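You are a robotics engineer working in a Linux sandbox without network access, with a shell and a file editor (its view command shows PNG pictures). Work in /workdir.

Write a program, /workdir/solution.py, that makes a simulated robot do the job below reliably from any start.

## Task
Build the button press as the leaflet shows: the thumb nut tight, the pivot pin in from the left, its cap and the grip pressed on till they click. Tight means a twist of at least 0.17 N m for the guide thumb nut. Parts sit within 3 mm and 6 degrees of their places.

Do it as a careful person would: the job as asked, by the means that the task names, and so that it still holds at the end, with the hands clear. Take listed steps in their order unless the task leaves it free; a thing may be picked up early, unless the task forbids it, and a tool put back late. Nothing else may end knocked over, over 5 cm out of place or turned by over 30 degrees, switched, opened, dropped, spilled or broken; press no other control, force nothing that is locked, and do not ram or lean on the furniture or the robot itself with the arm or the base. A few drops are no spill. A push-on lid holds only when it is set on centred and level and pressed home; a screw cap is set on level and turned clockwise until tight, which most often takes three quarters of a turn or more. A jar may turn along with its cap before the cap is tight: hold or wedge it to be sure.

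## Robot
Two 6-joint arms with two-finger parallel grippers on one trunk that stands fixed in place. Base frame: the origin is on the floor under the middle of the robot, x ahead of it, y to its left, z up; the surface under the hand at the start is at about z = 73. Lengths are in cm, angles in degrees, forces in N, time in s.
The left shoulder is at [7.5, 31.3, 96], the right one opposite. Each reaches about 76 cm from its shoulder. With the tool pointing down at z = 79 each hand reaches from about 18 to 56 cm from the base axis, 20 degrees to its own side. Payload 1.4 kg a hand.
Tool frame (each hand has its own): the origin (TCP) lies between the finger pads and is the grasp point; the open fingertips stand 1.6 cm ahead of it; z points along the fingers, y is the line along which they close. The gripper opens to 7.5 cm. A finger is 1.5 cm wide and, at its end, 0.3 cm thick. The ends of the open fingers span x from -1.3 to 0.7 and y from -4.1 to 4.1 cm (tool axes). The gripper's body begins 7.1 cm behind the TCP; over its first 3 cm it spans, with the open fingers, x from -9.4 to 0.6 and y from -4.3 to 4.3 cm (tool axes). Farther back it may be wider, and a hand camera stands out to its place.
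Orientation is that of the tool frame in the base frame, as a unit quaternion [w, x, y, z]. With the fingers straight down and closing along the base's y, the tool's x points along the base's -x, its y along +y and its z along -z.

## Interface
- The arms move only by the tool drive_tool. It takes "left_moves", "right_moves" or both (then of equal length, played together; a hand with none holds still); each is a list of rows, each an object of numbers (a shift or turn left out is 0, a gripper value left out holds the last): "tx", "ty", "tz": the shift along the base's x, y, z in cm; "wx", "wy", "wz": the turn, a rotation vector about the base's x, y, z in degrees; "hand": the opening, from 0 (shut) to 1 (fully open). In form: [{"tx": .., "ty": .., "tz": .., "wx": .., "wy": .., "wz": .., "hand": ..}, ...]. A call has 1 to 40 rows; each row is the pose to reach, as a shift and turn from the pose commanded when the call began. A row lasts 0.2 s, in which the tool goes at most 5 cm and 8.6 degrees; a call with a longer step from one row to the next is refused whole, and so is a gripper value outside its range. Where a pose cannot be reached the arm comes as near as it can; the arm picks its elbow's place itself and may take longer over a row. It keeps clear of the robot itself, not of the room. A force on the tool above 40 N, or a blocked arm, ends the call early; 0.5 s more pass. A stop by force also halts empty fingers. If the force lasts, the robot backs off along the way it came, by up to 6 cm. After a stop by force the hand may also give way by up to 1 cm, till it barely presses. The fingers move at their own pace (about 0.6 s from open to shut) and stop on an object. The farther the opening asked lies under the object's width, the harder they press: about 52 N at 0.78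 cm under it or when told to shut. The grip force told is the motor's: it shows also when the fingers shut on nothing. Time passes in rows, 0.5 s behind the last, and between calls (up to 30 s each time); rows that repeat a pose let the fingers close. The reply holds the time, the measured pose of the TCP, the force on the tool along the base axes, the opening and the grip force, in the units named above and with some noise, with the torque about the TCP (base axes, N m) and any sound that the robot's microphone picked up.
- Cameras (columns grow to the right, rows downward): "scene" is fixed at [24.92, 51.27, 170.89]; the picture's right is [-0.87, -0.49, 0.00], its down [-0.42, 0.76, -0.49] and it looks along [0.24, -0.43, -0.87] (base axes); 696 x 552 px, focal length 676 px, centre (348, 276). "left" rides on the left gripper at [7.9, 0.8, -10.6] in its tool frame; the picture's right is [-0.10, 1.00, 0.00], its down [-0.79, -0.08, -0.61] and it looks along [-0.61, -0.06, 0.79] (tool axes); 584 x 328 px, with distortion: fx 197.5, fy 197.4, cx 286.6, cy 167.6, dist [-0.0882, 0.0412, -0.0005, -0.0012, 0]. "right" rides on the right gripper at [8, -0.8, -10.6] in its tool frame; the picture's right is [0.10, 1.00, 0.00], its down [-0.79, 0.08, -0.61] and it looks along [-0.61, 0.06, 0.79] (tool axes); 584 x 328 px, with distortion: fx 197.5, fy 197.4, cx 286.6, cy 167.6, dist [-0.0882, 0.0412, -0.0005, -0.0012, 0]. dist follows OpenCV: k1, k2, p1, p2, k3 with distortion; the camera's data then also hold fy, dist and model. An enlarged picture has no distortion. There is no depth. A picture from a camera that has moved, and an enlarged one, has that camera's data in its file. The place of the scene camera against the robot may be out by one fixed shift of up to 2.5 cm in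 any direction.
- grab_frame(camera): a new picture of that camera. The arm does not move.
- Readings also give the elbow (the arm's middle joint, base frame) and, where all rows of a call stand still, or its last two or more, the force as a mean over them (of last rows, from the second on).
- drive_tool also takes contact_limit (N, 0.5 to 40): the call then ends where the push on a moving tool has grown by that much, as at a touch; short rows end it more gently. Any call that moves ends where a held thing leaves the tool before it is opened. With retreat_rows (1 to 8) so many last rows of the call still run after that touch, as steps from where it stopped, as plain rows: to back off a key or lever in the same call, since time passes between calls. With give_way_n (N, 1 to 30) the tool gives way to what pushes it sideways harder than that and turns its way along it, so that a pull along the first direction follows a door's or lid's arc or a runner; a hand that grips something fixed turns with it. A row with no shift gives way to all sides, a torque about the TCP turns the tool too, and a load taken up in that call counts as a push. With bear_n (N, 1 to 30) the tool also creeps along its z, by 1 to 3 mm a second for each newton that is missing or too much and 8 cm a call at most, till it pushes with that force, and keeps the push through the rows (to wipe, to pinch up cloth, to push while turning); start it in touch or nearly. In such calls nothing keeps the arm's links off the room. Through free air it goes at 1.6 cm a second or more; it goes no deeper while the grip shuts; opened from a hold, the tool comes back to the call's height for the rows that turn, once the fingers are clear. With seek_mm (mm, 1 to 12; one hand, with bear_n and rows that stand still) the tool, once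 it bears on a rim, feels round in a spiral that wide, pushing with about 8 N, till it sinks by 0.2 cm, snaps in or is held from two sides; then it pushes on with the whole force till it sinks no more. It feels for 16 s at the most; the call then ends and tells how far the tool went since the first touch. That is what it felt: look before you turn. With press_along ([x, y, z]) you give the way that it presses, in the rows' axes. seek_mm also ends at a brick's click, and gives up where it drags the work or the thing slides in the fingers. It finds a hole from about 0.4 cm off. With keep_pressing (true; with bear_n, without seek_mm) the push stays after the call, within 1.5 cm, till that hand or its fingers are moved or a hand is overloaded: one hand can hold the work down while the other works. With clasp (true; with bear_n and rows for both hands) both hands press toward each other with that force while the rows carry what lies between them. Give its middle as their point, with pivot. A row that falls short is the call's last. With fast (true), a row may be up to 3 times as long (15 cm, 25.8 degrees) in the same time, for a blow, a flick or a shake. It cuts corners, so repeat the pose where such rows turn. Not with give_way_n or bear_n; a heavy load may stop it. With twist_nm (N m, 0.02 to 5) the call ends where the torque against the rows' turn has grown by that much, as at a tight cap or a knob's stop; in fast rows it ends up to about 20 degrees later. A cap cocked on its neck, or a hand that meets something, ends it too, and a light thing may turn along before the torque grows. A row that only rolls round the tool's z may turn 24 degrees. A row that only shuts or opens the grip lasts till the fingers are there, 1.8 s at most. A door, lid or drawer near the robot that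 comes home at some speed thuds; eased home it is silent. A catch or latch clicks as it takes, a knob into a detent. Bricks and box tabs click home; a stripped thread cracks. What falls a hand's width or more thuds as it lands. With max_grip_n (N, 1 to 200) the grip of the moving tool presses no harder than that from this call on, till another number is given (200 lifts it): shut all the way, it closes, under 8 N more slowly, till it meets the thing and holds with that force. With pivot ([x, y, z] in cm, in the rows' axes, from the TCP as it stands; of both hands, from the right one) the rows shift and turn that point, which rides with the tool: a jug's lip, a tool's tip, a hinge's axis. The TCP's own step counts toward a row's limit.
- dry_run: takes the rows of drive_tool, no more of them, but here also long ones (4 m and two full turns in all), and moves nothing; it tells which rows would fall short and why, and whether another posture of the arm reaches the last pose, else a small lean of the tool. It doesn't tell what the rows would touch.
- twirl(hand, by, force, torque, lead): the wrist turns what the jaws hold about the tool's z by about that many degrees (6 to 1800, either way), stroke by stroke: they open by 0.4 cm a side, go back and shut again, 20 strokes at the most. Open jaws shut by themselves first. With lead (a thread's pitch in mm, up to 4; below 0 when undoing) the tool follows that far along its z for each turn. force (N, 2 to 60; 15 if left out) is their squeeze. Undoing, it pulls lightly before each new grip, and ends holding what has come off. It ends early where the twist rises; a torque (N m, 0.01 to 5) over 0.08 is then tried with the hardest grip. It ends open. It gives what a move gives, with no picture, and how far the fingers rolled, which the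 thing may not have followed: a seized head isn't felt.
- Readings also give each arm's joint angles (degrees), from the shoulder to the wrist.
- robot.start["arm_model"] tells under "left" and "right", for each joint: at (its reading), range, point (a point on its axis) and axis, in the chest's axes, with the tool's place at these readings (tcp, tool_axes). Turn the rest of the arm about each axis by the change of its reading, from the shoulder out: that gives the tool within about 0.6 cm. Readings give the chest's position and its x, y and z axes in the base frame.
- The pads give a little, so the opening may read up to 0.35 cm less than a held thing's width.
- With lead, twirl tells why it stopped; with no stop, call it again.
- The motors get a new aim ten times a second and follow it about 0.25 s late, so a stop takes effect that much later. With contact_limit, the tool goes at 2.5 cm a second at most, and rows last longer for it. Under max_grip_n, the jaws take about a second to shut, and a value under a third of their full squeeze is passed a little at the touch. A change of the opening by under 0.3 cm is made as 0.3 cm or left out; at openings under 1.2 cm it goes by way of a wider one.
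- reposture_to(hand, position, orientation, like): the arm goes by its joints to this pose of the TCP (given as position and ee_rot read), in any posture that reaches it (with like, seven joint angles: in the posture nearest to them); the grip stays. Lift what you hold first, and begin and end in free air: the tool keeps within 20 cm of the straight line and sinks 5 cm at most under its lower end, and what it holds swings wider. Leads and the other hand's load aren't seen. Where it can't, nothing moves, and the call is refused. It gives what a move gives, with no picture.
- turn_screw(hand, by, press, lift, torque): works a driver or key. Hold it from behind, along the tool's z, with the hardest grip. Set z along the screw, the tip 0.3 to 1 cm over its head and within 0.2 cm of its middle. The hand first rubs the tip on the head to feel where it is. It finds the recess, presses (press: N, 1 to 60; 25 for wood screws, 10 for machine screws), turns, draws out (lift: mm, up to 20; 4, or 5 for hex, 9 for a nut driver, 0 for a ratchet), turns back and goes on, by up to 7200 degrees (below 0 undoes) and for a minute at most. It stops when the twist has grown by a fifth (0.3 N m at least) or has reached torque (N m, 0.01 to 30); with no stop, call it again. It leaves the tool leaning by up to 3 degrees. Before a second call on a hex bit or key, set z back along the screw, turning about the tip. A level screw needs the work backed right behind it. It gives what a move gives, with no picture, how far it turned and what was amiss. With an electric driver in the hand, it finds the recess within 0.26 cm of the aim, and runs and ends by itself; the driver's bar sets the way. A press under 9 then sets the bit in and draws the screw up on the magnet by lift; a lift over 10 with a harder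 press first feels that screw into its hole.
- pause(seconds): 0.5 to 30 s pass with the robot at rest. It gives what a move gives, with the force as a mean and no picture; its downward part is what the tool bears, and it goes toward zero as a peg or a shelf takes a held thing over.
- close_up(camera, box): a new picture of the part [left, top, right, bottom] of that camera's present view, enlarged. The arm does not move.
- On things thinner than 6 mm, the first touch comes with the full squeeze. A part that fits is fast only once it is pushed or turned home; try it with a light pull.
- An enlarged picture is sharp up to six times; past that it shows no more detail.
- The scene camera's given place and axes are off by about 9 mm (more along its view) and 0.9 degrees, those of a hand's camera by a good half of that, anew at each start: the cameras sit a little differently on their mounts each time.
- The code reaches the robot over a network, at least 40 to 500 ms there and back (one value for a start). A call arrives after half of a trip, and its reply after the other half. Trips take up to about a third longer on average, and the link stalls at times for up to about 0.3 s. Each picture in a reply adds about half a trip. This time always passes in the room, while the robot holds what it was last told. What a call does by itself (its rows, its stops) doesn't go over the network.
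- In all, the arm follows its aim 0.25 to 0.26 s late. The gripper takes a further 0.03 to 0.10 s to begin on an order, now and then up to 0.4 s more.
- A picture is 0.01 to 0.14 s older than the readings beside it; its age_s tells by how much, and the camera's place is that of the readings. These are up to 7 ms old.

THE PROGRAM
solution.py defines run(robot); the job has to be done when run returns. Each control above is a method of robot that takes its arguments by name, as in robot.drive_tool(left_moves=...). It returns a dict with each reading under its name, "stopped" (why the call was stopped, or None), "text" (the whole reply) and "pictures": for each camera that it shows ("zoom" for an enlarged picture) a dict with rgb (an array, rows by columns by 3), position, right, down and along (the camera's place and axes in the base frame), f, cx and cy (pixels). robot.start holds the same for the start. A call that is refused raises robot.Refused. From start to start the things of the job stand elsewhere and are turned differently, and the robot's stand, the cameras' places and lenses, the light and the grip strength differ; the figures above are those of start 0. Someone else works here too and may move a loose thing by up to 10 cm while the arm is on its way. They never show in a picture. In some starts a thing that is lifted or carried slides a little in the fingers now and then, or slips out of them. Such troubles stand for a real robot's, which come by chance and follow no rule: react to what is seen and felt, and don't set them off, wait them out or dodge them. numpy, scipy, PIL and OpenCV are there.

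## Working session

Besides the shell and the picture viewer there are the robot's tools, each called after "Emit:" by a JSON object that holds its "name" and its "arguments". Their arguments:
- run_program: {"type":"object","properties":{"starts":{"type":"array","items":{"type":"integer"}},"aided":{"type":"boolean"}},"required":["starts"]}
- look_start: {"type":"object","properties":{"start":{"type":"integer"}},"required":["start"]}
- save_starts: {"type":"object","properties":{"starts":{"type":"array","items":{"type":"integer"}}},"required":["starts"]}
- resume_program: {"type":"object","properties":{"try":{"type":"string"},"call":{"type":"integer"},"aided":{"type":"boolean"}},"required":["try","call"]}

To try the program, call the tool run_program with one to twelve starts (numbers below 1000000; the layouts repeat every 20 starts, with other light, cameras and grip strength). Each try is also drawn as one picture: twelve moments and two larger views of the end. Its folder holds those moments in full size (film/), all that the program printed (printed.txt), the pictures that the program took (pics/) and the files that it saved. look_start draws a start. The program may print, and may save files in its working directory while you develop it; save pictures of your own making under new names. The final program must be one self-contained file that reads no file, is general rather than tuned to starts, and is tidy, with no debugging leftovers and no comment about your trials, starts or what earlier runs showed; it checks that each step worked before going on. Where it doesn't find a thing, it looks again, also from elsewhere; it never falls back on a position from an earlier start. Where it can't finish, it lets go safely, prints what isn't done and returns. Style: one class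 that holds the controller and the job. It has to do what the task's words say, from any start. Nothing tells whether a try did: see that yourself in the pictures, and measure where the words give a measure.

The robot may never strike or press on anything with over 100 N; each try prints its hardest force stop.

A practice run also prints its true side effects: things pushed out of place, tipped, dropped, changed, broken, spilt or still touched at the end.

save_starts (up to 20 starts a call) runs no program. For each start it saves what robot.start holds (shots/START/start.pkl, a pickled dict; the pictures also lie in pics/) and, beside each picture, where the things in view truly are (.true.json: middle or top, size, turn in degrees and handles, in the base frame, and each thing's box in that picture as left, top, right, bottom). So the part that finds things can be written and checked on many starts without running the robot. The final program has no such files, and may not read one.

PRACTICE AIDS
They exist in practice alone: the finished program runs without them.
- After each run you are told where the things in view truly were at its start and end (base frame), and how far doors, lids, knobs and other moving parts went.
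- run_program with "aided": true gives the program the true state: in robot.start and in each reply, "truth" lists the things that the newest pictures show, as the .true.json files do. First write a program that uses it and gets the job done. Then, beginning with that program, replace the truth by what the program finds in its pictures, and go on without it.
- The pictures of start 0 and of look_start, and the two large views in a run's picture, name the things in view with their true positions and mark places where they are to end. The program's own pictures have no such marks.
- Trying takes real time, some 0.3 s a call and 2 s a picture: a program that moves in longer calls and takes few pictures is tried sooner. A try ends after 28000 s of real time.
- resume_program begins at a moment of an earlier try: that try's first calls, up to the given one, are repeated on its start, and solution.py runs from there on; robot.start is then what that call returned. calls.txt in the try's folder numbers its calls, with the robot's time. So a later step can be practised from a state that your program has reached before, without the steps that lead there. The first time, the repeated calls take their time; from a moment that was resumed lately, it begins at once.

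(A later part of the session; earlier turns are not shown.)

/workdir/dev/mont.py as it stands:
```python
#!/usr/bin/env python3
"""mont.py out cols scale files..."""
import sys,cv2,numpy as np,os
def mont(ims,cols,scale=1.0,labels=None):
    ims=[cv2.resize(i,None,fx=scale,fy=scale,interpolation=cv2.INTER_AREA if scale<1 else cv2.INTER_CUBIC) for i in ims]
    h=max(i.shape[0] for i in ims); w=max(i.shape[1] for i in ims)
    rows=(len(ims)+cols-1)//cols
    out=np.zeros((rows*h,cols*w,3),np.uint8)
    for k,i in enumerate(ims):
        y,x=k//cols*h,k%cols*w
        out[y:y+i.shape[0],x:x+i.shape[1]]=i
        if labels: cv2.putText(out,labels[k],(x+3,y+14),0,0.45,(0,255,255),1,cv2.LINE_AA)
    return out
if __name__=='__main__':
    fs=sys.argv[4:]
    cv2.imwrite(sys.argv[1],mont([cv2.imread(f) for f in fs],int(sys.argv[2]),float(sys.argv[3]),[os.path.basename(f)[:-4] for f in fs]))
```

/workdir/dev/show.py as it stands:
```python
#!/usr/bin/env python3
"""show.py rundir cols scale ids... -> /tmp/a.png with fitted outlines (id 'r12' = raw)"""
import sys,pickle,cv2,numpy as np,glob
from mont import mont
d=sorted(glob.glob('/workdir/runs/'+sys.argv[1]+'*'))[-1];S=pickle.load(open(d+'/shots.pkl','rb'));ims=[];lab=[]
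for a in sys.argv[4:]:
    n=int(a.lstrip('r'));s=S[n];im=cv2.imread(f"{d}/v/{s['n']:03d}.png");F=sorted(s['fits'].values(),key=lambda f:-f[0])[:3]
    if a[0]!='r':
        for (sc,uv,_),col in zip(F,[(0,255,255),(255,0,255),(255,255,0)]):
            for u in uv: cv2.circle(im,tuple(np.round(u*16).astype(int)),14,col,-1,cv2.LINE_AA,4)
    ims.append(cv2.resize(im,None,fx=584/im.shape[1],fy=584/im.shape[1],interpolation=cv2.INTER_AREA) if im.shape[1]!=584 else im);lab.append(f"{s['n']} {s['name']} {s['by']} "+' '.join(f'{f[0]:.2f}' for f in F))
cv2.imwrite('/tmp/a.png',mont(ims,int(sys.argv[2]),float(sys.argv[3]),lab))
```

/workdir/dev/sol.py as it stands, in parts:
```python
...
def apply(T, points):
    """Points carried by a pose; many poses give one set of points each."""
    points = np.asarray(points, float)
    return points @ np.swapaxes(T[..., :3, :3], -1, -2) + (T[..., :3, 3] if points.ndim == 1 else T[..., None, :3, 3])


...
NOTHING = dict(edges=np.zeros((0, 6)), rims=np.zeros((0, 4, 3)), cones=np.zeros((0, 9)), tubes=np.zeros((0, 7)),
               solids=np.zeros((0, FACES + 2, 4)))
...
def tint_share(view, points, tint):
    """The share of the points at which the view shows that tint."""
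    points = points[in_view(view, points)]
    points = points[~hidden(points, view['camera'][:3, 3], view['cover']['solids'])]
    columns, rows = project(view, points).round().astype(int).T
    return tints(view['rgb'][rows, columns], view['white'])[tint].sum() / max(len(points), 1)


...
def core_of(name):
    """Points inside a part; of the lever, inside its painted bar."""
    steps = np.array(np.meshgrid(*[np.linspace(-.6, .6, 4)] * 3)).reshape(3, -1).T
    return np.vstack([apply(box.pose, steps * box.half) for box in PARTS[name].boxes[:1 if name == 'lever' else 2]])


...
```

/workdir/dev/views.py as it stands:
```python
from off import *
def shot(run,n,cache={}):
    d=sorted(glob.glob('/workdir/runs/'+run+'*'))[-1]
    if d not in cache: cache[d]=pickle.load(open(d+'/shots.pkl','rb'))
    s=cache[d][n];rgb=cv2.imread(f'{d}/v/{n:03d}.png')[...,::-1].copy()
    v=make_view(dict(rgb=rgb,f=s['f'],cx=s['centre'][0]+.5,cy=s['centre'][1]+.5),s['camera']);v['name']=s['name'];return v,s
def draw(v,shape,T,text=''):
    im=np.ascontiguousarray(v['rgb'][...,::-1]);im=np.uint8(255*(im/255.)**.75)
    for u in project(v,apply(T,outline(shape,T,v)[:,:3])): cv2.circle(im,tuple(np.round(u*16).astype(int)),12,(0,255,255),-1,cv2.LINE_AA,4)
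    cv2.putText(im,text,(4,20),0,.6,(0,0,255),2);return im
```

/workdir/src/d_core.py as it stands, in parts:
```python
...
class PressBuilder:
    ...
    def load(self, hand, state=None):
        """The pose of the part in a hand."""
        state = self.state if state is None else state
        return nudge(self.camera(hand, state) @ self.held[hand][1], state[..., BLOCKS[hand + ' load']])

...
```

```bash
cd /workdir; cat src/h_job.py
```

```text
    # ------------------------------------------------------------ the steps of the leaflet

    def leave(self, hand, seat):
        """Makes sure that the held part is at its seat, and leaves it there."""
        self.sight(hand, seat, self.off_seat(hand, seat)[2])
        if np.hypot(*self.off_seat(hand, seat)[:2]) > .5:
            raise Trouble(f'the {self.held[hand][0]} is beside its place')
        self.release(hand)

    def release(self, hand):
        name = self.held[hand][0]
        self.let_go(hand)
        self.seated[name] = inverse(self.frame()) @ self.work() @ PARTS[name].seat
        self.slide(hand, self.tool(hand) @ shift(0, 0, -2.5), .6)

    def insert(self, name):
        """Puts a part into its hole or over its stud."""
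        hand, seat = self.fetch(name)
        self.approach(hand, seat, PARTS[name].depth)
        self.enter(hand, seat, PARTS[name].depth)
        if not self.lower(hand, seat, RELEASE.get(name, 0.), 4, twist=4 * (name == 'guide')):
            raise Trouble(f'the {name} sticks')
        self.leave(hand, seat)

    def put_spring(self, name):
        hand, seat = self.fetch(name)
        self.approach(hand, seat, 0)
        for _ in range(4):
            self.align(hand, seat, .35, .07)
            self.stroke(hand, seat, [(rows, 0, 0, -.1, 0, 0, 0, 0, 0, -.7) for rows in (3, 2)])
            if np.hypot(*self.off_seat(hand, seat)[:2]) < .2:
                break
            self.slide(hand, self.over_seat(hand, seat, .5), .4, free=False)
        self.lower(hand, seat, 0, 1, 1.5)
        self.leave(hand, seat)

    def put_ram(self, name):
        """The ram passes through the spring, wherever that stands, and takes it along to the bush's bore."""
        hand, seat = self.fetch(name)
        self.focus_on('spring')
        self.approach(hand, seat, PARTS[name].depth)
        self.align(hand, seat, 10.2, .15)
        for _ in range(4):
            self.align(hand, seat, 9.5, .07)
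            self.stroke(hand, seat, [(rows, 0, 0, 8.2, 0, 0, 0, 0, 0, 0) for rows in (4, 1)])
            seen, off = self.sight(hand, seat, 8.2), self.off_seat(hand, seat)
            if seen and off[2] < 8.6 and np.hypot(*off[:2]) < .45:
                break
            self.draw_back(hand, seat, 10.2)
            self.unsettle_focus(1)
            self.watch_seat(hand, seat, PARTS[name].depth, True)
        else:
            raise Trouble('the ram does not go into the spring')
        self.draw_back(hand, seat, 7.8)
        self.focus_on(None)
        self.align(hand, seat, 7.2, .07)
        self.stroke(hand, seat, [(5, 0, 0, 5.5, 0, 0, 0, 0, 0, -1.5)])
        if not self.lower(hand, seat, .3, 4, 2):
            raise Trouble('the ram sticks')
        self.leave(hand, seat)

    def put_lever(self, name):
        """The lever dips into the fork with one edge first, and is laid down with its hole in line with the fork's."""
        hand, seat = self.fetch(name)
        self.approach(hand, seat, PARTS[name].depth)

        def dip(side, keys):
            return self.stroke(hand, seat, [(rows, side * x, 0, z, 0, side * lean, 0, side * push, 0, -press)
                                            for rows, x, z, lean, push, press in keys])

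        for side in (1, -1) * 3:
            self.align(hand, seat, 2.9, .08)
            level = 2.15 - max(dip(side, [(3, -.25, 2.9, 12, 0, 0), (4, -.25, 2.15, 12, 0, 1), (1, -.25, 2.15, 12, 0, 1)])[2] - 2.25, 0)
            off = dip(side, [(2, -.25, level, 12, 0, 1.5), (4, 0, level - .1, 12, 1.2, 1.5), (5, 0, level - .4, 0, .6, 1), (2, 0, level - .5, 0, 0, 1)])
            if off[2] < 2.1 and abs(off[0]) < .4 and self.lower(hand, seat, .6, 2, 1.):
                self.align(hand, seat, .25, .06)
                self.stroke(hand, seat, [(rows, 0, 0, -.1, 0, 0, 0, 0, 0, 0) for rows in (3, 2)])
                return self.leave(hand, seat)
            self.slide(hand, self.over_seat(hand, seat, 3.2), .4, free=False)
        raise Trouble('the lever does not go into the fork')

    def put_cap(self, name):
        """The left hand keeps the pin's head against the fork while the right one puts the cap on its end."""
        hand, seat = self.fetch(name)
        self.approach(hand, seat, PARTS[name].depth)
        self.align(hand, seat, 1.7, .1)
        across = self.frame()[:3, 0]
        self.brace('left', 'pin', across, 32)
        for _ in range(3):
            self.push('left', shift(.3 * across) @ self.tool('left'), PINCH, np.outer([2, 3.5, 3.5], across))
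            backed = self.tool('left')
            self.enter(hand, seat, PARTS[name].depth)
            self.lower(hand, seat, .1)
            self.press(hand, -across, 'left', across, lambda force: force - 2, (12, 20, 27))
            if not self.snapped():
                self.sight(hand, seat, 0)
            off = self.off_seat(hand, seat)
            if self.snapped() or max(np.hypot(*off[:2]), (backed - self.tool('left'))[:3, 3] @ across + off[2]) < .5:
                self.release(hand)
                return self.unhand('left')
            self.slide(hand, self.over_seat(hand, seat, 2), .4, free=False)
        raise Trouble('the cap does not go on the pin')

    def put_grip(self, name):
        """The rod gives way to the lightest touch, so the grip can't feel its way: it is aimed anew till it slides on."""
        hand, seat = self.fetch(name)
        mouth = PARTS[name].depth
        self.focus_on('lever')
        self.approach(hand, seat, mouth)
        for attempt in range(12):
            self.align(hand, seat, mouth + .35, .05)
            aim = self.random.normal(size=2) * .07 * (attempt > 1)
            height = self.stroke(hand, seat, [(rows, *aim, mouth - 1, 0, 0, 0, 0, 0, 0) for rows in (6, 2)])[2]
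            if height < mouth - .45 and self.sight(hand, seat, height) and np.hypot(*self.off_seat(hand, seat)[:2]) < .5:
                self.lower(hand, seat, 0, 2)
            if self.off_seat(hand, seat)[2] < 1.5:
                return self.leave(hand, seat)
            self.draw_back(hand, seat, mouth + .6)
            if attempt % 3 == 2:
                self.watch_seat(hand, seat, mouth, True)
        raise Trouble('the grip does not go on the rod')

    def unhand(self, hand):
        self.follow(hand, self.joints(hand)[None], free=False)
        self.set_gap(hand, self.gap[hand] + 1.4)
        self.slide(hand, self.tool(hand) @ shift(0, 0, -2.5), .6)

    def snap_cap(self):
        """Squeezes the pin's head and the cap in one hand. They barely fit, so one finger first leans on the head."""
        grasps = pose(tool_axes(*np.meshgrid([90, -90], np.arange(-60, 76, 5.))), PIVOT + .2 * X).reshape(-1, 4, 4) @ shift(-PINCH)
        hand, grasp = self.best_of({hand: self.grasp_worth(hand, grasps, FULL_GAP, ['pin', 'cap', 'arm']) for hand in SIDE}, grasps)
        side = -np.sign(grasp[0, 1])
        finger = shift(0, side * FULL_GAP / 2, FINGERTIP[2])
        start = grasp @ nudge(finger, np.array([0, .3 * side, -2.4, 10 * side, 0, 0])) @ inverse(finger)
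        self.go_over(hand, start, FULL_GAP, 1.5)
        self.slide(hand, self.frame() @ start, .5)
        self.see_frame(self.look(hand, apply(self.frame(), PIVOT), 7))
        self.settle(hand, self.frame() @ start, finger[:3, 3], within=.12)
        keys = [(4, .3, 1, 10, 0, 0), (3, -.2, 1, 10, 3, 0), (2, -.2, 1, 10, 3, 0), (5, -.2, .8, 0, 2.5, 0), (4, -.15, 0, 0, 1, 1.5)]
        self.trace(hand, self.frame() @ grasp @ finger, finger, [(rows, 0, side * out, -back, side * lean, 0, 0, 0, -side * push, ahead)
                                                                 for rows, out, back, lean, push, ahead in keys])
        if between(self.frame() @ grasp, self.tool(hand))[2] > -.8:
            self.follow(hand, self.joints(hand)[None], free=False)
            self.set_gap(hand, 0, max_grip_n=200)
            self.note(self.robot.pause(seconds=.5))
            self.set_gap(hand, FULL_GAP)
        self.slide(hand, self.tool(hand) @ shift(0, 0, -3), .5, free=False)
        return self.snapped()

    def snap_grip(self):
        """One hand pushes the grip along the rod while the other holds the base down, lest the frame tip."""
        back = -self.place_of('grip')[:3, 2]
        knob = self.seated['grip'] @ KNOB_GRASPS
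        ends = []
        for hand in SIDE:
            pushes = self.grasp_worth(hand, knob, KNOB.width + 1.2, ['grip', 'arm'], back, 48)
            holds = self.grasp_worth(OTHER[hand], BASE_HOLDS @ shift(0, 0, -.5), 0, ['arm'], -Z, 42)
            qs = self.reach(OTHER[hand], self.frame() @ BASE_HOLDS)[0]
            for i in np.argsort(-pushes)[:20]:
                boxes = self.arm_boxes(hand, self.reach(hand, self.frame() @ knob[i])[0])
                to_links = distance(arm_balls(OTHER[hand], qs), boxes).min(1) - LINK_RADIUS
                worth = holds * np.clip(np.minimum(self.room(OTHER[hand], qs, 0, boxes)[1], to_links) / 3, 0, 1)
                ends.append((pushes[i] + worth.max(), hand, knob[i], BASE_HOLDS[worth.argmax()]))
        _, hand, grasp, hold = max(ends, key=lambda end: end[0])
        helper = OTHER[hand]
        self.park(hand)
        self.go_over(helper, hold, 0, 2)
        self.slide(helper, self.frame() @ hold @ shift(0, 0, -.2), .5)
        self.push(helper, self.frame() @ hold, FINGERTIP, np.outer([1, 3, 3], -Z))
        self.go_over(hand, grasp, KNOB.width + 1.4, 2.5, False)
        self.close_on(hand, grasp, KNOB.width)
        self.press(hand, back, helper, -Z, lambda force: np.minimum(1.3 * force - 7, 29), (22, 27, 31, 35, 39, 43))
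        self.unhand(hand)
        self.slide(helper, shift(0, 0, 2.5) @ self.tool(helper), .6)
        return self.snapped()

    def centre_lever(self):
        """The lever has play in the fork; fingers that close on its ball from both sides set it straight."""
        grasps = PARTS['grip'].seat @ KNOB_GRASPS
        grasps, aside = grasps[np.abs(grasps[:, 0, 1]) > .99], 0.
        for attempt in range(5):
            self.see_seated('grip')
            off = apply(self.seated['grip'], middle_of('grip'))[0]
            if abs(off) < .14 + .03 * attempt:
                return
            aside -= off * .8 * (attempt > 0)
            worths = {hand: self.grasp_worth(hand, grasps, KNOB.width + 2.2, ['grip', 'arm']) for hand in SIDE}
            hand, grasp = self.best_of(worths, shift(aside * X) @ grasps)
            self.park(OTHER[hand])
            self.go_over(hand, grasp, KNOB.width + 2.2, 2.5)
            self.close_on(hand, grasp, KNOB.width, 15)
            self.unhand(hand)
        raise Trouble('the lever does not stay straight')

    def nut_strokes(self):
        """The hand, and its grasps on the nut from the start of a stroke to its end."""
        T, plans = self.frame() @ PARTS['nut'].seat @ shift(0, 0, .25), []
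        for hand in SIDE:
            cost = self.costs(hand, 'nut', T, GRASPS['nut'], True)
            for count in range(4, 12):
                worst = np.max([np.roll(cost, -k, 1) for k in range(count + 1)], 0) + np.abs(TILTS)[:, None] / 90 - count / 6
                tilt, spin = np.unravel_index(worst.argmin(), worst.shape)
                plans.append((worst.min(), hand, TILTS[tilt], spin * 10 - 180 + np.arange(2 * count, -1, -1) * 5.))
        cost, hand, tilt, spins = min(plans, key=lambda plan: plan[0])
        if not np.isfinite(cost):
            raise Trouble('there is no room to turn the nut')
        return hand, inverse(self.frame()) @ T @ grasp_poses(PARTS['nut'], np.full(len(spins), tilt), spins)

    def tighten_nut(self):
        """Turns the nut down stroke by stroke till it twice stands a twist well over the one asked for."""
        hand, grasps = self.nut_strokes()
        wide = PARTS['nut'].width + .8
        self.go_over(hand, grasps[-1], wide + .4, 2.5)
        self.slide(hand, self.frame() @ grasps[-1], .6)
        stops = 0
        for stroke in range(int(3600 / (5 * len(grasps)))):
            qs = self.reach(hand, self.frame() @ grasps)[0]
            back = forward(hand, self.aims_for(hand, np.r_[self.joints(hand)[None], qs[::-2], qs[:1]])[0])
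            self.drive({hand: back}, {hand: np.r_[[wide] * (len(back) - 1), 0]}, max_grip_n=50 if stops else 25)
            if abs(self.gap[hand] - PARTS['nut'].width) > .45:
                break
            done = self.follow(hand, qs[1:], free=False, twist_nm=FIRM_TWIST if stops else .15)
            early = np.linalg.norm(between(self.frame() @ grasps[-1], self.tool(hand))[3:]) > 2.5 * len(grasps) - 5
            stops = 0 if done else stops + (early or not stops)
            if stops > 2:
                break
            if stroke % 8 == 7:
                self.see_frame(self.look(hand, apply(self.frame(), STUD), 9))
        self.unhand(hand)
        return stops > 2

    def see_seated(self, name):
        """Looks at a part that was left at its seat and tells whether it sits well; one that is gone is forgotten."""
        part, marks = PARTS[name], apply(self.place_of(name), core_of(name))
        point = apply(self.place_of(name), np.array(part.hold) * [0, 0, 1])
        marks = np.r_[[point], marks[distance(marks, boxes_at(self.frame(), FRAME_BOXES)) > .1]]
        self.focus_on(name)
        sightings = 0
        for _ in range(4):
            hand = self.view_from_near(point, marks, [*self.seated])
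            if not self.look_at_frame(hand, point, 15 if name == 'grip' else 9, 1.):
                self.check_frame()
                point = apply(self.place_of(name), np.array(part.hold) * [0, 0, 1])
            elif self.see_focus(hand, point, 3.5 + .2 * size_of(name), 1.2):
                sightings += 1
                off = between(part.seat, self.seated[name])
                well = -.6 < off[2] < SEATED_BELOW.get(name, .3) and np.hypot(*off[:2]) < SEATED_WITHIN.get(name, .25)
                if well or sightings > 1:
                    break
        self.focus_on(None)
        if not sightings:
            self.forget(name)
            raise Lost(f'the {name} is not at its place')
        return well

    def to_do(self):
        return [name for name in STEPS if name not in self.fast]

    def clicked(self, name):
        return name in ('cap', 'grip') and name in self.seated and self.snapped()

    def do_step(self):
        """Puts the next part on, checks it and makes it fast."""
        name = self.to_do()[0]
        met = MEETS.get(name)
        if met and name not in self.seated and name in self.tried and not self.see_seated(met):
            self.fast.discard(met)
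            return
        self.tried.add(name)
        if not (self.clicked(name) or name in self.seated and self.see_seated(name)):
            self.heard = ''
            dict(spring=self.put_spring, ram=self.put_ram, lever=self.put_lever, cap=self.put_cap,
                 grip=self.put_grip).get(name, self.insert)(name)
            if not (self.clicked(name) or self.see_seated(name)):
                raise Trouble(f'the {name} does not sit well')
        fasten = dict(nut=self.tighten_nut, cap=self.snap_cap, grip=self.snap_grip).get(name)
        if fasten and not self.clicked(name) and not fasten():
            raise Trouble(f'the {name} is not fast')
        if met:
            self.seated[met] = PARTS[met].seat
        if name == 'grip':
            self.park_both()
            self.centre_lever()
            self.fast.discard('die')  # it only stands in its hole, so the snap may have jolted it
        self.fast.add(name)
        self.heard, self.failed = '', {hand: [] for hand in SIDE}

    def recover(self, trouble):
        print('Trying again, as', trouble)
        for hand in SIDE:
            self.failed[hand].append(self.tool(hand))
        self.free_hands()

    def free_hands(self):
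        self.focus_on(None)
        for hand in SIDE:
            if hand in self.held and self.withdraw(hand):
                self.set_down(hand)
            elif self.gripping(hand):
                self.unhand(hand)

    def draw_back(self, hand, seat, height):
        """Moves the held part along a seat's axis to that height."""
        way = (self.work() @ seat)[:3, 2] * (height - self.off_seat(hand, seat)[2])
        self.slide(hand, shift(way) @ self.tool(hand), .4, free=False)
        self.check_load(hand)

    def withdraw(self, hand):
        """Draws the held part out of its seat, if it is in it; one that will not come out is left there."""
        name = self.held[hand][0]
        part = PARTS[name]
        for attempt in range(4):
            off = self.off_seat(hand, part.seat)
            if np.hypot(*off[:2]) > 2.8 or not -1.5 < off[2] < part.depth + .7 * (not attempt):
                return True
            if attempt == 2:
                self.rock(hand, inverse(self.work()) @ self.load(hand), -4)
            self.draw_back(hand, part.seat, part.depth + 1)
        self.release(hand)
        return False

    def take_bearings(self):
        """Finds the frame and learns the arms' errors from it, which is void if it is moved meanwhile."""
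        self.state, self.spread, self.frame_anchor = 0 * FIRST_DOUBT, np.diag(FIRST_DOUBT ** 2), None
        self.find_frame()
        self.see_surroundings()
        before = inverse(self.camera('scene')) @ self.frame()
        for hand in sorted(SIDE, key=lambda hand: -SIDE[hand] * self.frame()[1, 3]):
            self.calibrate(hand)
            self.park_both()
        self.check_frame()
        if np.linalg.norm(between(self.camera('scene') @ before, self.frame())[[0, 1, 5]] * STANCE_CM) > 1.5:
            raise Trouble('the frame has been moved')

    def get_ready(self):
        """Finds the frame, what stands around and the parts."""
        self.fixtures = [box_of((TABLE_FRONT, 120), (-40, 25), (TABLE, TABLE + 24))]
        self.park_both()
        self.persist(self.take_bearings, remedy=self.park_both)
        self.see_surroundings()
        self.persist(self.survey)
        self.see_surroundings()

    def persist(self, task, *arguments, remedy=None):
        """Does a task, and after trouble frees the hands, looks around and tries again."""
        trouble = None
        for _ in range(6):
            try:
                if trouble:
                    self.recover(trouble)
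                    (remedy or self.survey)()
                return task(*arguments)
            except Trouble as new:
                trouble = new
        raise trouble

    def assemble(self):
        """Does the steps in their order; the frame is brought home first, and again if someone moves it."""
        stance = np.zeros(3)
        for _ in range(2 * len(STEPS)):
            if not self.to_do():
                break
            self.persist(self.survey)
            if np.linalg.norm(stance_gap(stance, stance_of(self.frame())) * STANCE_CM) > 5 and 'lever' not in self.seated:
                with suppress(Trouble):
                    self.bring_home()
                stance = stance_of(self.frame())
            self.persist(self.do_step)

    def build(self):
        try:
            self.get_ready()
            self.assemble()
        except Trouble as trouble:
            print('Stopped, as', trouble)
            with suppress(Trouble):
                self.free_hands()
        print('Not done: ' + ', '.join(self.to_do()) if self.to_do() else 'The press is built.')
        self.park_both()


def run(robot):
    PressBuilder(robot).build()
```

```bash
cd /workdir; sed -n 126,140p runs/055_start168/log.txt | cut -c1-250; cd dev; export OMP_NUM_THREADS=1 OPENBLAS_NUM_THREADS=1; python show.py 055_start168 2 1 r198 198 r210 210; cat off.py
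```

```text
   v191 block loose 0.84 [-0.03 -0.01  0.08]
   v192 pin loose 0.72 [-0.02 -0.01  0.02]
   v193 die loose 0.71 [-0.02 -0.01 -0.  ]
   v194 ram loose 0.75 [-0.02 -0.01  0.05]
   v195 spring loose 0.63 [-0.02 -0.01  0.01]
   v196 bush loose 0.74 [-0.29 -0.16  0.03]
   v197 guide loose 0.60 [ 0.01 -0.02 -0.17]
[#304 t=461 real=705 cpu=107] survey 9 pics; sought [] errors {'guide': 1.5, 'lever': 1.5} frame [ 46.53  -8.35 -89.44] ([45.9, -9.2], -90.0, 0)
[#304 t=461 real=705 cpu=107] CHECKPOINT home call 304
[#304 t=461 real=705 cpu=107] STEP die
[#304 t=461 real=706 cpu=107] plan die left 40 w 2.4 skew 0 cost 1.8 None
   v198 die loose 0.82 None
[#306 t=474 real=710 cpu=108] forget ['die'] None
[#306 t=474 real=710 cpu=108] take left die False gap 4.4 [-24.  50.  90.  36.  39. -97.]
   v199 scene frame ok 0.69 [ 0.    0.   -0.   -0.   -0.   -0.01]
"""offline builder from saved starts (true layout)"""
import sys,pickle,json,time,glob
__name0=__name__
G={'__name__':'offline'}
exec(open('/workdir/dev/sol.py').read()+'\n'+open('/workdir/dev/spy.py').read(),G)
globals().update({k:v for k,v in G.items() if not k.startswith('__')})
from lay import truth
class Fake:
    Refused=Exception
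    def __init__(s,n): s.start=pickle.load(open(f'/workdir/shots/{n}/start.pkl','rb'))
def make(n):
    s=Spy(Fake(n));s.robot.truth={k:dict(v,centre=v.get('centre',v.get('middle'))) for k,v in truth(n).items()}
    s.frame_anchor=s.true_frame();s.true_parts()
    if 'block' not in s.loose: a,b=s.loose['pin'][:3,3],s.loose['die'][:3,3];s.loose['block']=pose(turn(2,heading(b-a)),[*a[:2],73])
    for h in SIDE: s.read[h]=np.array([50.*SIDE[h],-55,135,45,0,0])
    return s
def at(x,y,yaw): return pose(turn(2,yaw),[x,y,73])@shift(-FRAME_MIDDLE)
def load(run,tag):
    d=sorted(glob.glob('/workdir/runs/'+run+'*'))[-1];f=Fake(0);f.start['pictures']=pickle.load(open(f'{d}/cp/{tag}.pkl','rb'))['lens'];s=Spy(f);s.restore(f'{d}/cp/{tag}.pkl');return s
```

View /tmp/a.png

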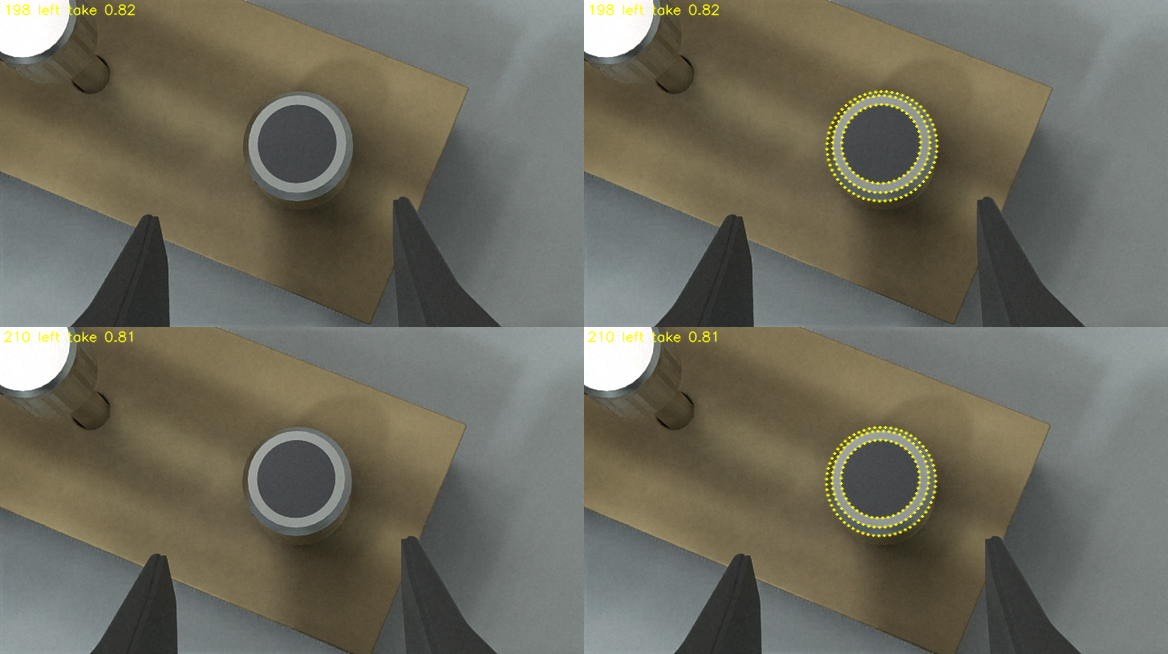

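```bash
cd /workdir/dev; export OMP_NUM_THREADS=1 OPENBLAS_NUM_THREADS=1; cat > /tmp/t.py <<'E'
from views import *
s=load('055_start168','home')
print(s.white, {k:np.median(l['rgb'],(0,1)) for k,l in s.lens.items()})
v,sh=shot('055_start168',198)
print(sh.keys(), v['rgb'][145,297], v['rgb'][100,297], v['rgb'][300,60],v['rgb'][30,500])
for k,f in sh['fits'].items(): print(k,f[0],f[2].round(2))
T=list(sh['fits'].values())[0][2]
v['white']=s.white['left'];v['cover']=NOTHING
core=apply(T,core_of('die'))
print({t:tint_share(v,core,t) for t in ('grey','yellow','red','green','black')})
print(s.loose['block'].round(2), s.loose['die'].round(2))
E
python /tmp/t.py 2>&1 || (cp /tmp/t.py ./t_.py; python t_.py)
```

```text
Traceback (most recent call last):
  File "/tmp/t.py", line 1, in <module>
    from views import *
ModuleNotFoundError: No module named 'views'
{'scene': array([113., 128., 132.]), 'right': array([121., 134., 135.]), 'left': array([54. , 85.5, 67.5])} {'scene': array([111., 125., 128.]), 'right': array([126., 139., 138.]), 'left': array([145., 153., 150.])}
dict_keys(['n', 'call', 'name', 'f', 'centre', 'camera', 'fits', 'by', 'gap', 'read', 'mounts', 'frame', 'truth', 'held', 'seated']) [66 69 71] [152 156 152] [143 150 152] [124 131 129]
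288 0.8178876298218672 [[ 0.83 -0.55 -0.08  0.5 ]
 [-0.55 -0.83 -0.02 -3.24]
 [-0.05  0.06 -1.   19.68]
 [ 0.    0.    0.    1.  ]]
{'grey': np.float64(0.0), 'yellow': np.float64(0.0), 'red': np.float64(0.0), 'green': np.float64(0.0), 'black': np.float64(0.0)}
[[-0.56 -0.83  0.   50.77]
 [ 0.83 -0.56  0.   31.45]
 [ 0.    0.    1.   72.74]
 [ 0.    0.    0.    1.  ]] [[ 1.   -0.    0.   53.96]
 [ 0.    1.    0.   26.98]
 [ 0.    0.    1.   74.82]
 [ 0.    0.    0.    1.  ]]
```

```bash
cd /workdir; cat src/a_space.py | sed -n 1,252p
```

```text
"""Builds the button press of the leaflet with two arms. Lengths in cm, angles in degrees, forces in N."""
from collections import namedtuple
from contextlib import suppress
from itertools import product

import cv2
import numpy as np
from scipy.ndimage import grey_opening, minimum_filter1d
from scipy.spatial import ConvexHull
from scipy.spatial.transform import Rotation

# ---------------------------------------------------------------- poses

X, Y, Z = np.eye(3)


def unit(v):
    v = np.asarray(v, float)
    return v / np.maximum(np.linalg.norm(v, axis=-1, keepdims=True), 1e-12)


def turn(axis, degrees):
    """Rotation matrices about the axis of that number."""
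    a = np.radians(np.asarray(degrees, float))
    i, j = (axis + 1) % 3, (axis + 2) % 3
    R = np.zeros(a.shape + (3, 3))
    R[..., axis, axis] = 1
    R[..., i, i] = R[..., j, j] = np.cos(a)
    R[..., j, i] = np.sin(a)
    R[..., i, j] = -np.sin(a)
    return R


def pose(R=np.eye(3), p=(0, 0, 0)):
    R, p = np.asarray(R, float), np.asarray(p, float)
    T = np.zeros(np.broadcast_shapes(R.shape[:-2], p.shape[:-1]) + (4, 4))
    T[..., :3, :3], T[..., :3, 3], T[..., 3, 3] = R, p, 1
    return T


def shift(*p):
    return pose(p=p[0] if len(p) == 1 else p)


def inverse(T):
    R = np.swapaxes(T[..., :3, :3], -1, -2)
    return pose(R, -(R @ T[..., :3, 3:])[..., 0])


def apply(T, points):
    """Points carried by a pose; many poses give one set of points each."""
    points = np.asarray(points, float)
    return points @ np.swapaxes(T[..., :3, :3], -1, -2) + (T[..., :3, 3] if points.ndim == 1 else T[..., None, :3, 3])


def rotvec(R):
    return Rotation.from_matrix(R).as_rotvec(degrees=True)


def rotation(v):
    return Rotation.from_rotvec(v, degrees=True).as_matrix()


def nudge(T, d):
    """The pose moved by a shift and a turn in its own axes."""
    return T @ pose(rotation(d[..., 3:]), d[..., :3])


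def between(A, B):
    """The nudge that takes A to B."""
    D = inverse(A) @ B
    return np.concatenate([D[..., :3, 3], rotvec(D[..., :3, :3])], -1)


def blend(A, B, count):
    """Poses on the straight way from A to B, without A."""
    return nudge(A, np.arange(1, count + 1)[:, None] / count * between(A, B))


def along(z, at=(0, 0, 0)):
    """A pose whose z axis is the given one."""
    z = unit(z)
    x = unit(np.cross(Y if abs(z[1]) < .9 else -Z, z))
    return pose(np.array([x, np.cross(z, x), z]).T, at)


def heading(v):
    return np.degrees(np.arctan2(v[..., 1], v[..., 0]))


def angle(a, b):
    return np.degrees(np.arccos(np.clip((unit(a) * unit(b)).sum(-1), -1, 1)))


def nearest(points, others):
    """Each point's distance to the nearest of the others."""
    return np.linalg.norm(points[:, None] - np.array(others), axis=2).min(1)


def wrap(degrees):
    return (degrees + 180) % 360 - 180


# ---------------------------------------------------------------- the arms

SIDE = {'left': 1, 'right': -1}
OTHER = {'left': 'right', 'right': 'left'}
LOWEST = np.array([-147., -87, 3, -87, -87, -117])
HIGHEST = np.array([147., 117, 174, 87, 87, 117])
STIFFNESS = np.array([80., 80, 80, 10, 10, 10])
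UPPER_ARM, FOREARM, FOREARM_OFFSET, ELBOW_BEND, WRIST_LINK = 26.4, 25.224, 6., 13.761, 7.4
WRIST_TO_TOOL = np.array([4.4, 0, 16.63])
FINGERS_DOWN = np.diag([-1., 1, -1])
FULL_GAP = 7.5
SWEEP = np.array([1, 1, 1, .6, .5, .3])  # how far each joint swings the hand


def arm_base(hand):
    return np.array([6, 30 * SIDE[hand], 96.])


def chain(hand, q):
    """Tool pose, shoulder, elbow, end of the forearm and wrist for joint angles."""
    a = np.radians(q)
    out = np.stack([np.cos(a[..., 0]), np.sin(a[..., 0]), 0 * a[..., 0]], -1)

    def link(pitch):
        return np.sin(pitch)[..., None] * out + np.cos(pitch)[..., None] * Z

    pitch = a[..., 1:4].sum(-1)
    shoulder = arm_base(hand) + 2 * out
    elbow = shoulder + UPPER_ARM * link(a[..., 1])
    cuff = elbow + FOREARM * link(a[..., 1] + a[..., 2] - np.radians(ELBOW_BEND))
    wrist = cuff + WRIST_LINK * link(pitch)
    R = turn(2, q[..., 0]) @ turn(1, np.degrees(pitch) - 180) @ turn(0, q[..., 4]) @ turn(2, q[..., 5]) @ FINGERS_DOWN
    return pose(R, wrist + R @ WRIST_TO_TOOL), shoulder, elbow, cuff, wrist


def forward(hand, q):
    return chain(hand, np.asarray(q, float))[0]


def joints_for(hand, T):
    """Joint angles for tool poses, and the degrees left to the nearest limit (below 0: out of reach)."""
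    R = T[..., :3, :3]
    wrist = T[..., :3, 3] - R @ WRIST_TO_TOOL - arm_base(hand)
    swing = heading(wrist)
    M = turn(2, -swing) @ R @ FINGERS_DOWN
    pitch = np.arctan2(M[..., 0, 2], M[..., 2, 2])
    out = np.hypot(wrist[..., 0], wrist[..., 1]) - 2 + WRIST_LINK * np.sin(pitch)
    up = wrist[..., 2] + WRIST_LINK * np.cos(pitch)
    cos = (out ** 2 + up ** 2 - UPPER_ARM ** 2 - FOREARM ** 2) / (2 * UPPER_ARM * FOREARM)
    bend = np.arccos(np.clip(cos, -1, 1))
    lift = np.degrees(np.arctan2(out, up) - np.arctan2(FOREARM * np.sin(bend), UPPER_ARM + FOREARM * np.cos(bend)))
    elbow = np.degrees(bend) + ELBOW_BEND
    q = np.stack([swing, lift, elbow, np.degrees(pitch) + 180 - lift - elbow,
                  -np.degrees(np.arcsin(np.clip(M[..., 1, 2], -1, 1))),
                  np.degrees(np.arctan2(M[..., 1, 0], M[..., 1, 1]))], -1)
    spare = np.minimum(q - LOWEST, HIGHEST - q).min(-1)
    return q, np.minimum(spare, np.where(cos > 1, -10 - 100 * (cos - 1), (np.degrees(bend) - 18) / 2))


def jacobian(hand, q, point):
    """Motion of a point of the tool (cm, then degrees) for one degree of each joint."""
    T, shoulder, elbow, cuff, wrist = chain(hand, q)
    R = turn(2, q[0])
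    axes = np.array([Z, R[:, 1], R[:, 1], R[:, 1], R @ turn(1, q[1:4].sum() - 180)[:, 0], -T[:3, 2]])
    arms = apply(T, point) - np.array([arm_base(hand), shoulder, elbow, cuff, wrist, wrist])
    return np.r_[np.radians(np.cross(axes, arms)).T, axes.T]


def give(hand, q, point, force, torque=(0, 0, 0)):
    """Degrees by which the joints' aims must lead so that a point of the tool pushes with that force."""
    J = jacobian(hand, q, point)
    return np.degrees((np.degrees(J[:3]).T @ force / 100 + J[3:].T @ torque) / STIFFNESS)


def tool_axes(yaw, tilt, roll=0):
    """Fingers down, tilted forward toward the heading yaw, and rolled about themselves."""
    return turn(2, yaw) @ turn(1, -np.asarray(tilt, float)) @ turn(2, roll) @ FINGERS_DOWN


FINGER = np.array([  # z, lowest x, thickness
    (1.6, -.6, .35), (1.1, -1.05, .42), (.5, -1.6, .52), (-.4, -2.45, .68), (-1.4, -3.4, .85),
    (-2.6, -4.65, 1.45), (-3.9, -6, 2.1), (-5.2, -7.35, 2.7), (-6.5, -8.7, 3.3)])
FINGER_EDGE = .65


def hand_balls(hand, gap):
    """Balls that cover a hand: middle in tool axes, radius, and the spare room that counts as ample."""
    rows = [(x, side * (gap / 2 + y), z, .05 + .06 * (1.6 - z), .1 + .15 * (1.6 - z))
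            for z, low, thick in FINGER for x in np.linspace(low, FINGER_EDGE, 2 + int(-low / 1.6))
            for y in (0, thick) for side in (-1, 1)]
    rows += [(x, y, z, .5, 1.2) for x in np.linspace(-9.4, .6, 5) for y in np.linspace(-4.3, 4.3, 5) for z in (-7.1, -10.1)]
    rows += [(-4.4, 0, z, 4, 1.5) for z in (-12, -15, -18)]
    rows += [(x, .09 * x * SIDE[hand], -12.4, 1, 1) for x in np.linspace(0, 7, 6)]
    return np.array(rows + [(8.7, .8 * SIDE[hand], -11.7, 2.1, 1)])


def arm_balls(hand, q):
    """Middles of the balls that cover the arm's links, from the shoulder out; each has the radius LINK_RADIUS."""
    _, shoulder, elbow, cuff, wrist = chain(hand, q)
    crook = elbow - FOREARM_OFFSET * (turn(2, q[..., 0]) @ turn(1, q[..., 1:3].sum(-1)))[..., 0]
    outward = (turn(2, q[..., 0]) @ turn(1, q[..., 1:4].sum(-1) - 180))[..., 0]
    return np.stack([shoulder + (elbow - shoulder) * f for f in np.linspace(0, 1, 6)]
                    + [crook + (cuff - crook) * f for f in np.linspace(0, 1, 6)] + [wrist, wrist + 4.5 * outward], -2)


LINK_RADIUS = 4.8

# ---------------------------------------------------------------- obstacles

Box = namedtuple('Box', 'pose half round')


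def box_of(x, y, z, rounding=0.):
    low, high = np.array([x, y, z], float).T
    return Box(shift((low + high) / 2), (high - low) / 2, rounding)


def post(radius, z, x=0., y=0.):
    return box_of((x - radius, x + radius), (y - radius, y + radius), z, radius)


def bar(a, b, radius):
    return Box(along(b - a, (a + b) / 2), np.array([radius, radius, np.linalg.norm(b - a) / 2 + radius]), radius)


TRUNK = [box_of((-30, 16), (-44, 44), (50, 90.5)), post(3.5, (90, 170), -5), box_of((-18, 10), (-12, 12), (137, 170))]


def boxes_at(T, boxes):
    return [b._replace(pose=T @ b.pose) for b in boxes]


def distance(points, boxes, far=9.):
    """Signed distance of points to the nearest box, up to far."""
    flat = points.reshape(-1, 3).astype(np.float32)
    best = np.full(len(flat), far, np.float32)
    columns = np.ascontiguousarray(flat.T)
    for b in boxes:
        middle, reach = b.pose[:3, 3], np.abs(b.pose[:3, :3]) @ b.half + far
        near = np.flatnonzero((np.abs(columns - np.float32(middle)[:, None]) < reach[:, None]).all(0))
        if len(near):
            local = np.float32(b.pose[:3, :3].T) @ (columns[:, near] - np.float32(middle)[:, None])
            x, y, z = np.abs(local) - np.float32(b.half - [b.round, b.round, 0])[:, None]
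            side = np.hypot(np.maximum(x, 0), np.maximum(y, 0)) + np.minimum(np.maximum(x, y), 0) - np.float32(b.round)
            d = np.hypot(np.maximum(side, 0), np.maximum(z, 0)) + np.minimum(np.maximum(side, z), 0)
            best[near] = np.minimum(best[near], d)
    return best.reshape(points.shape[:-1])
```

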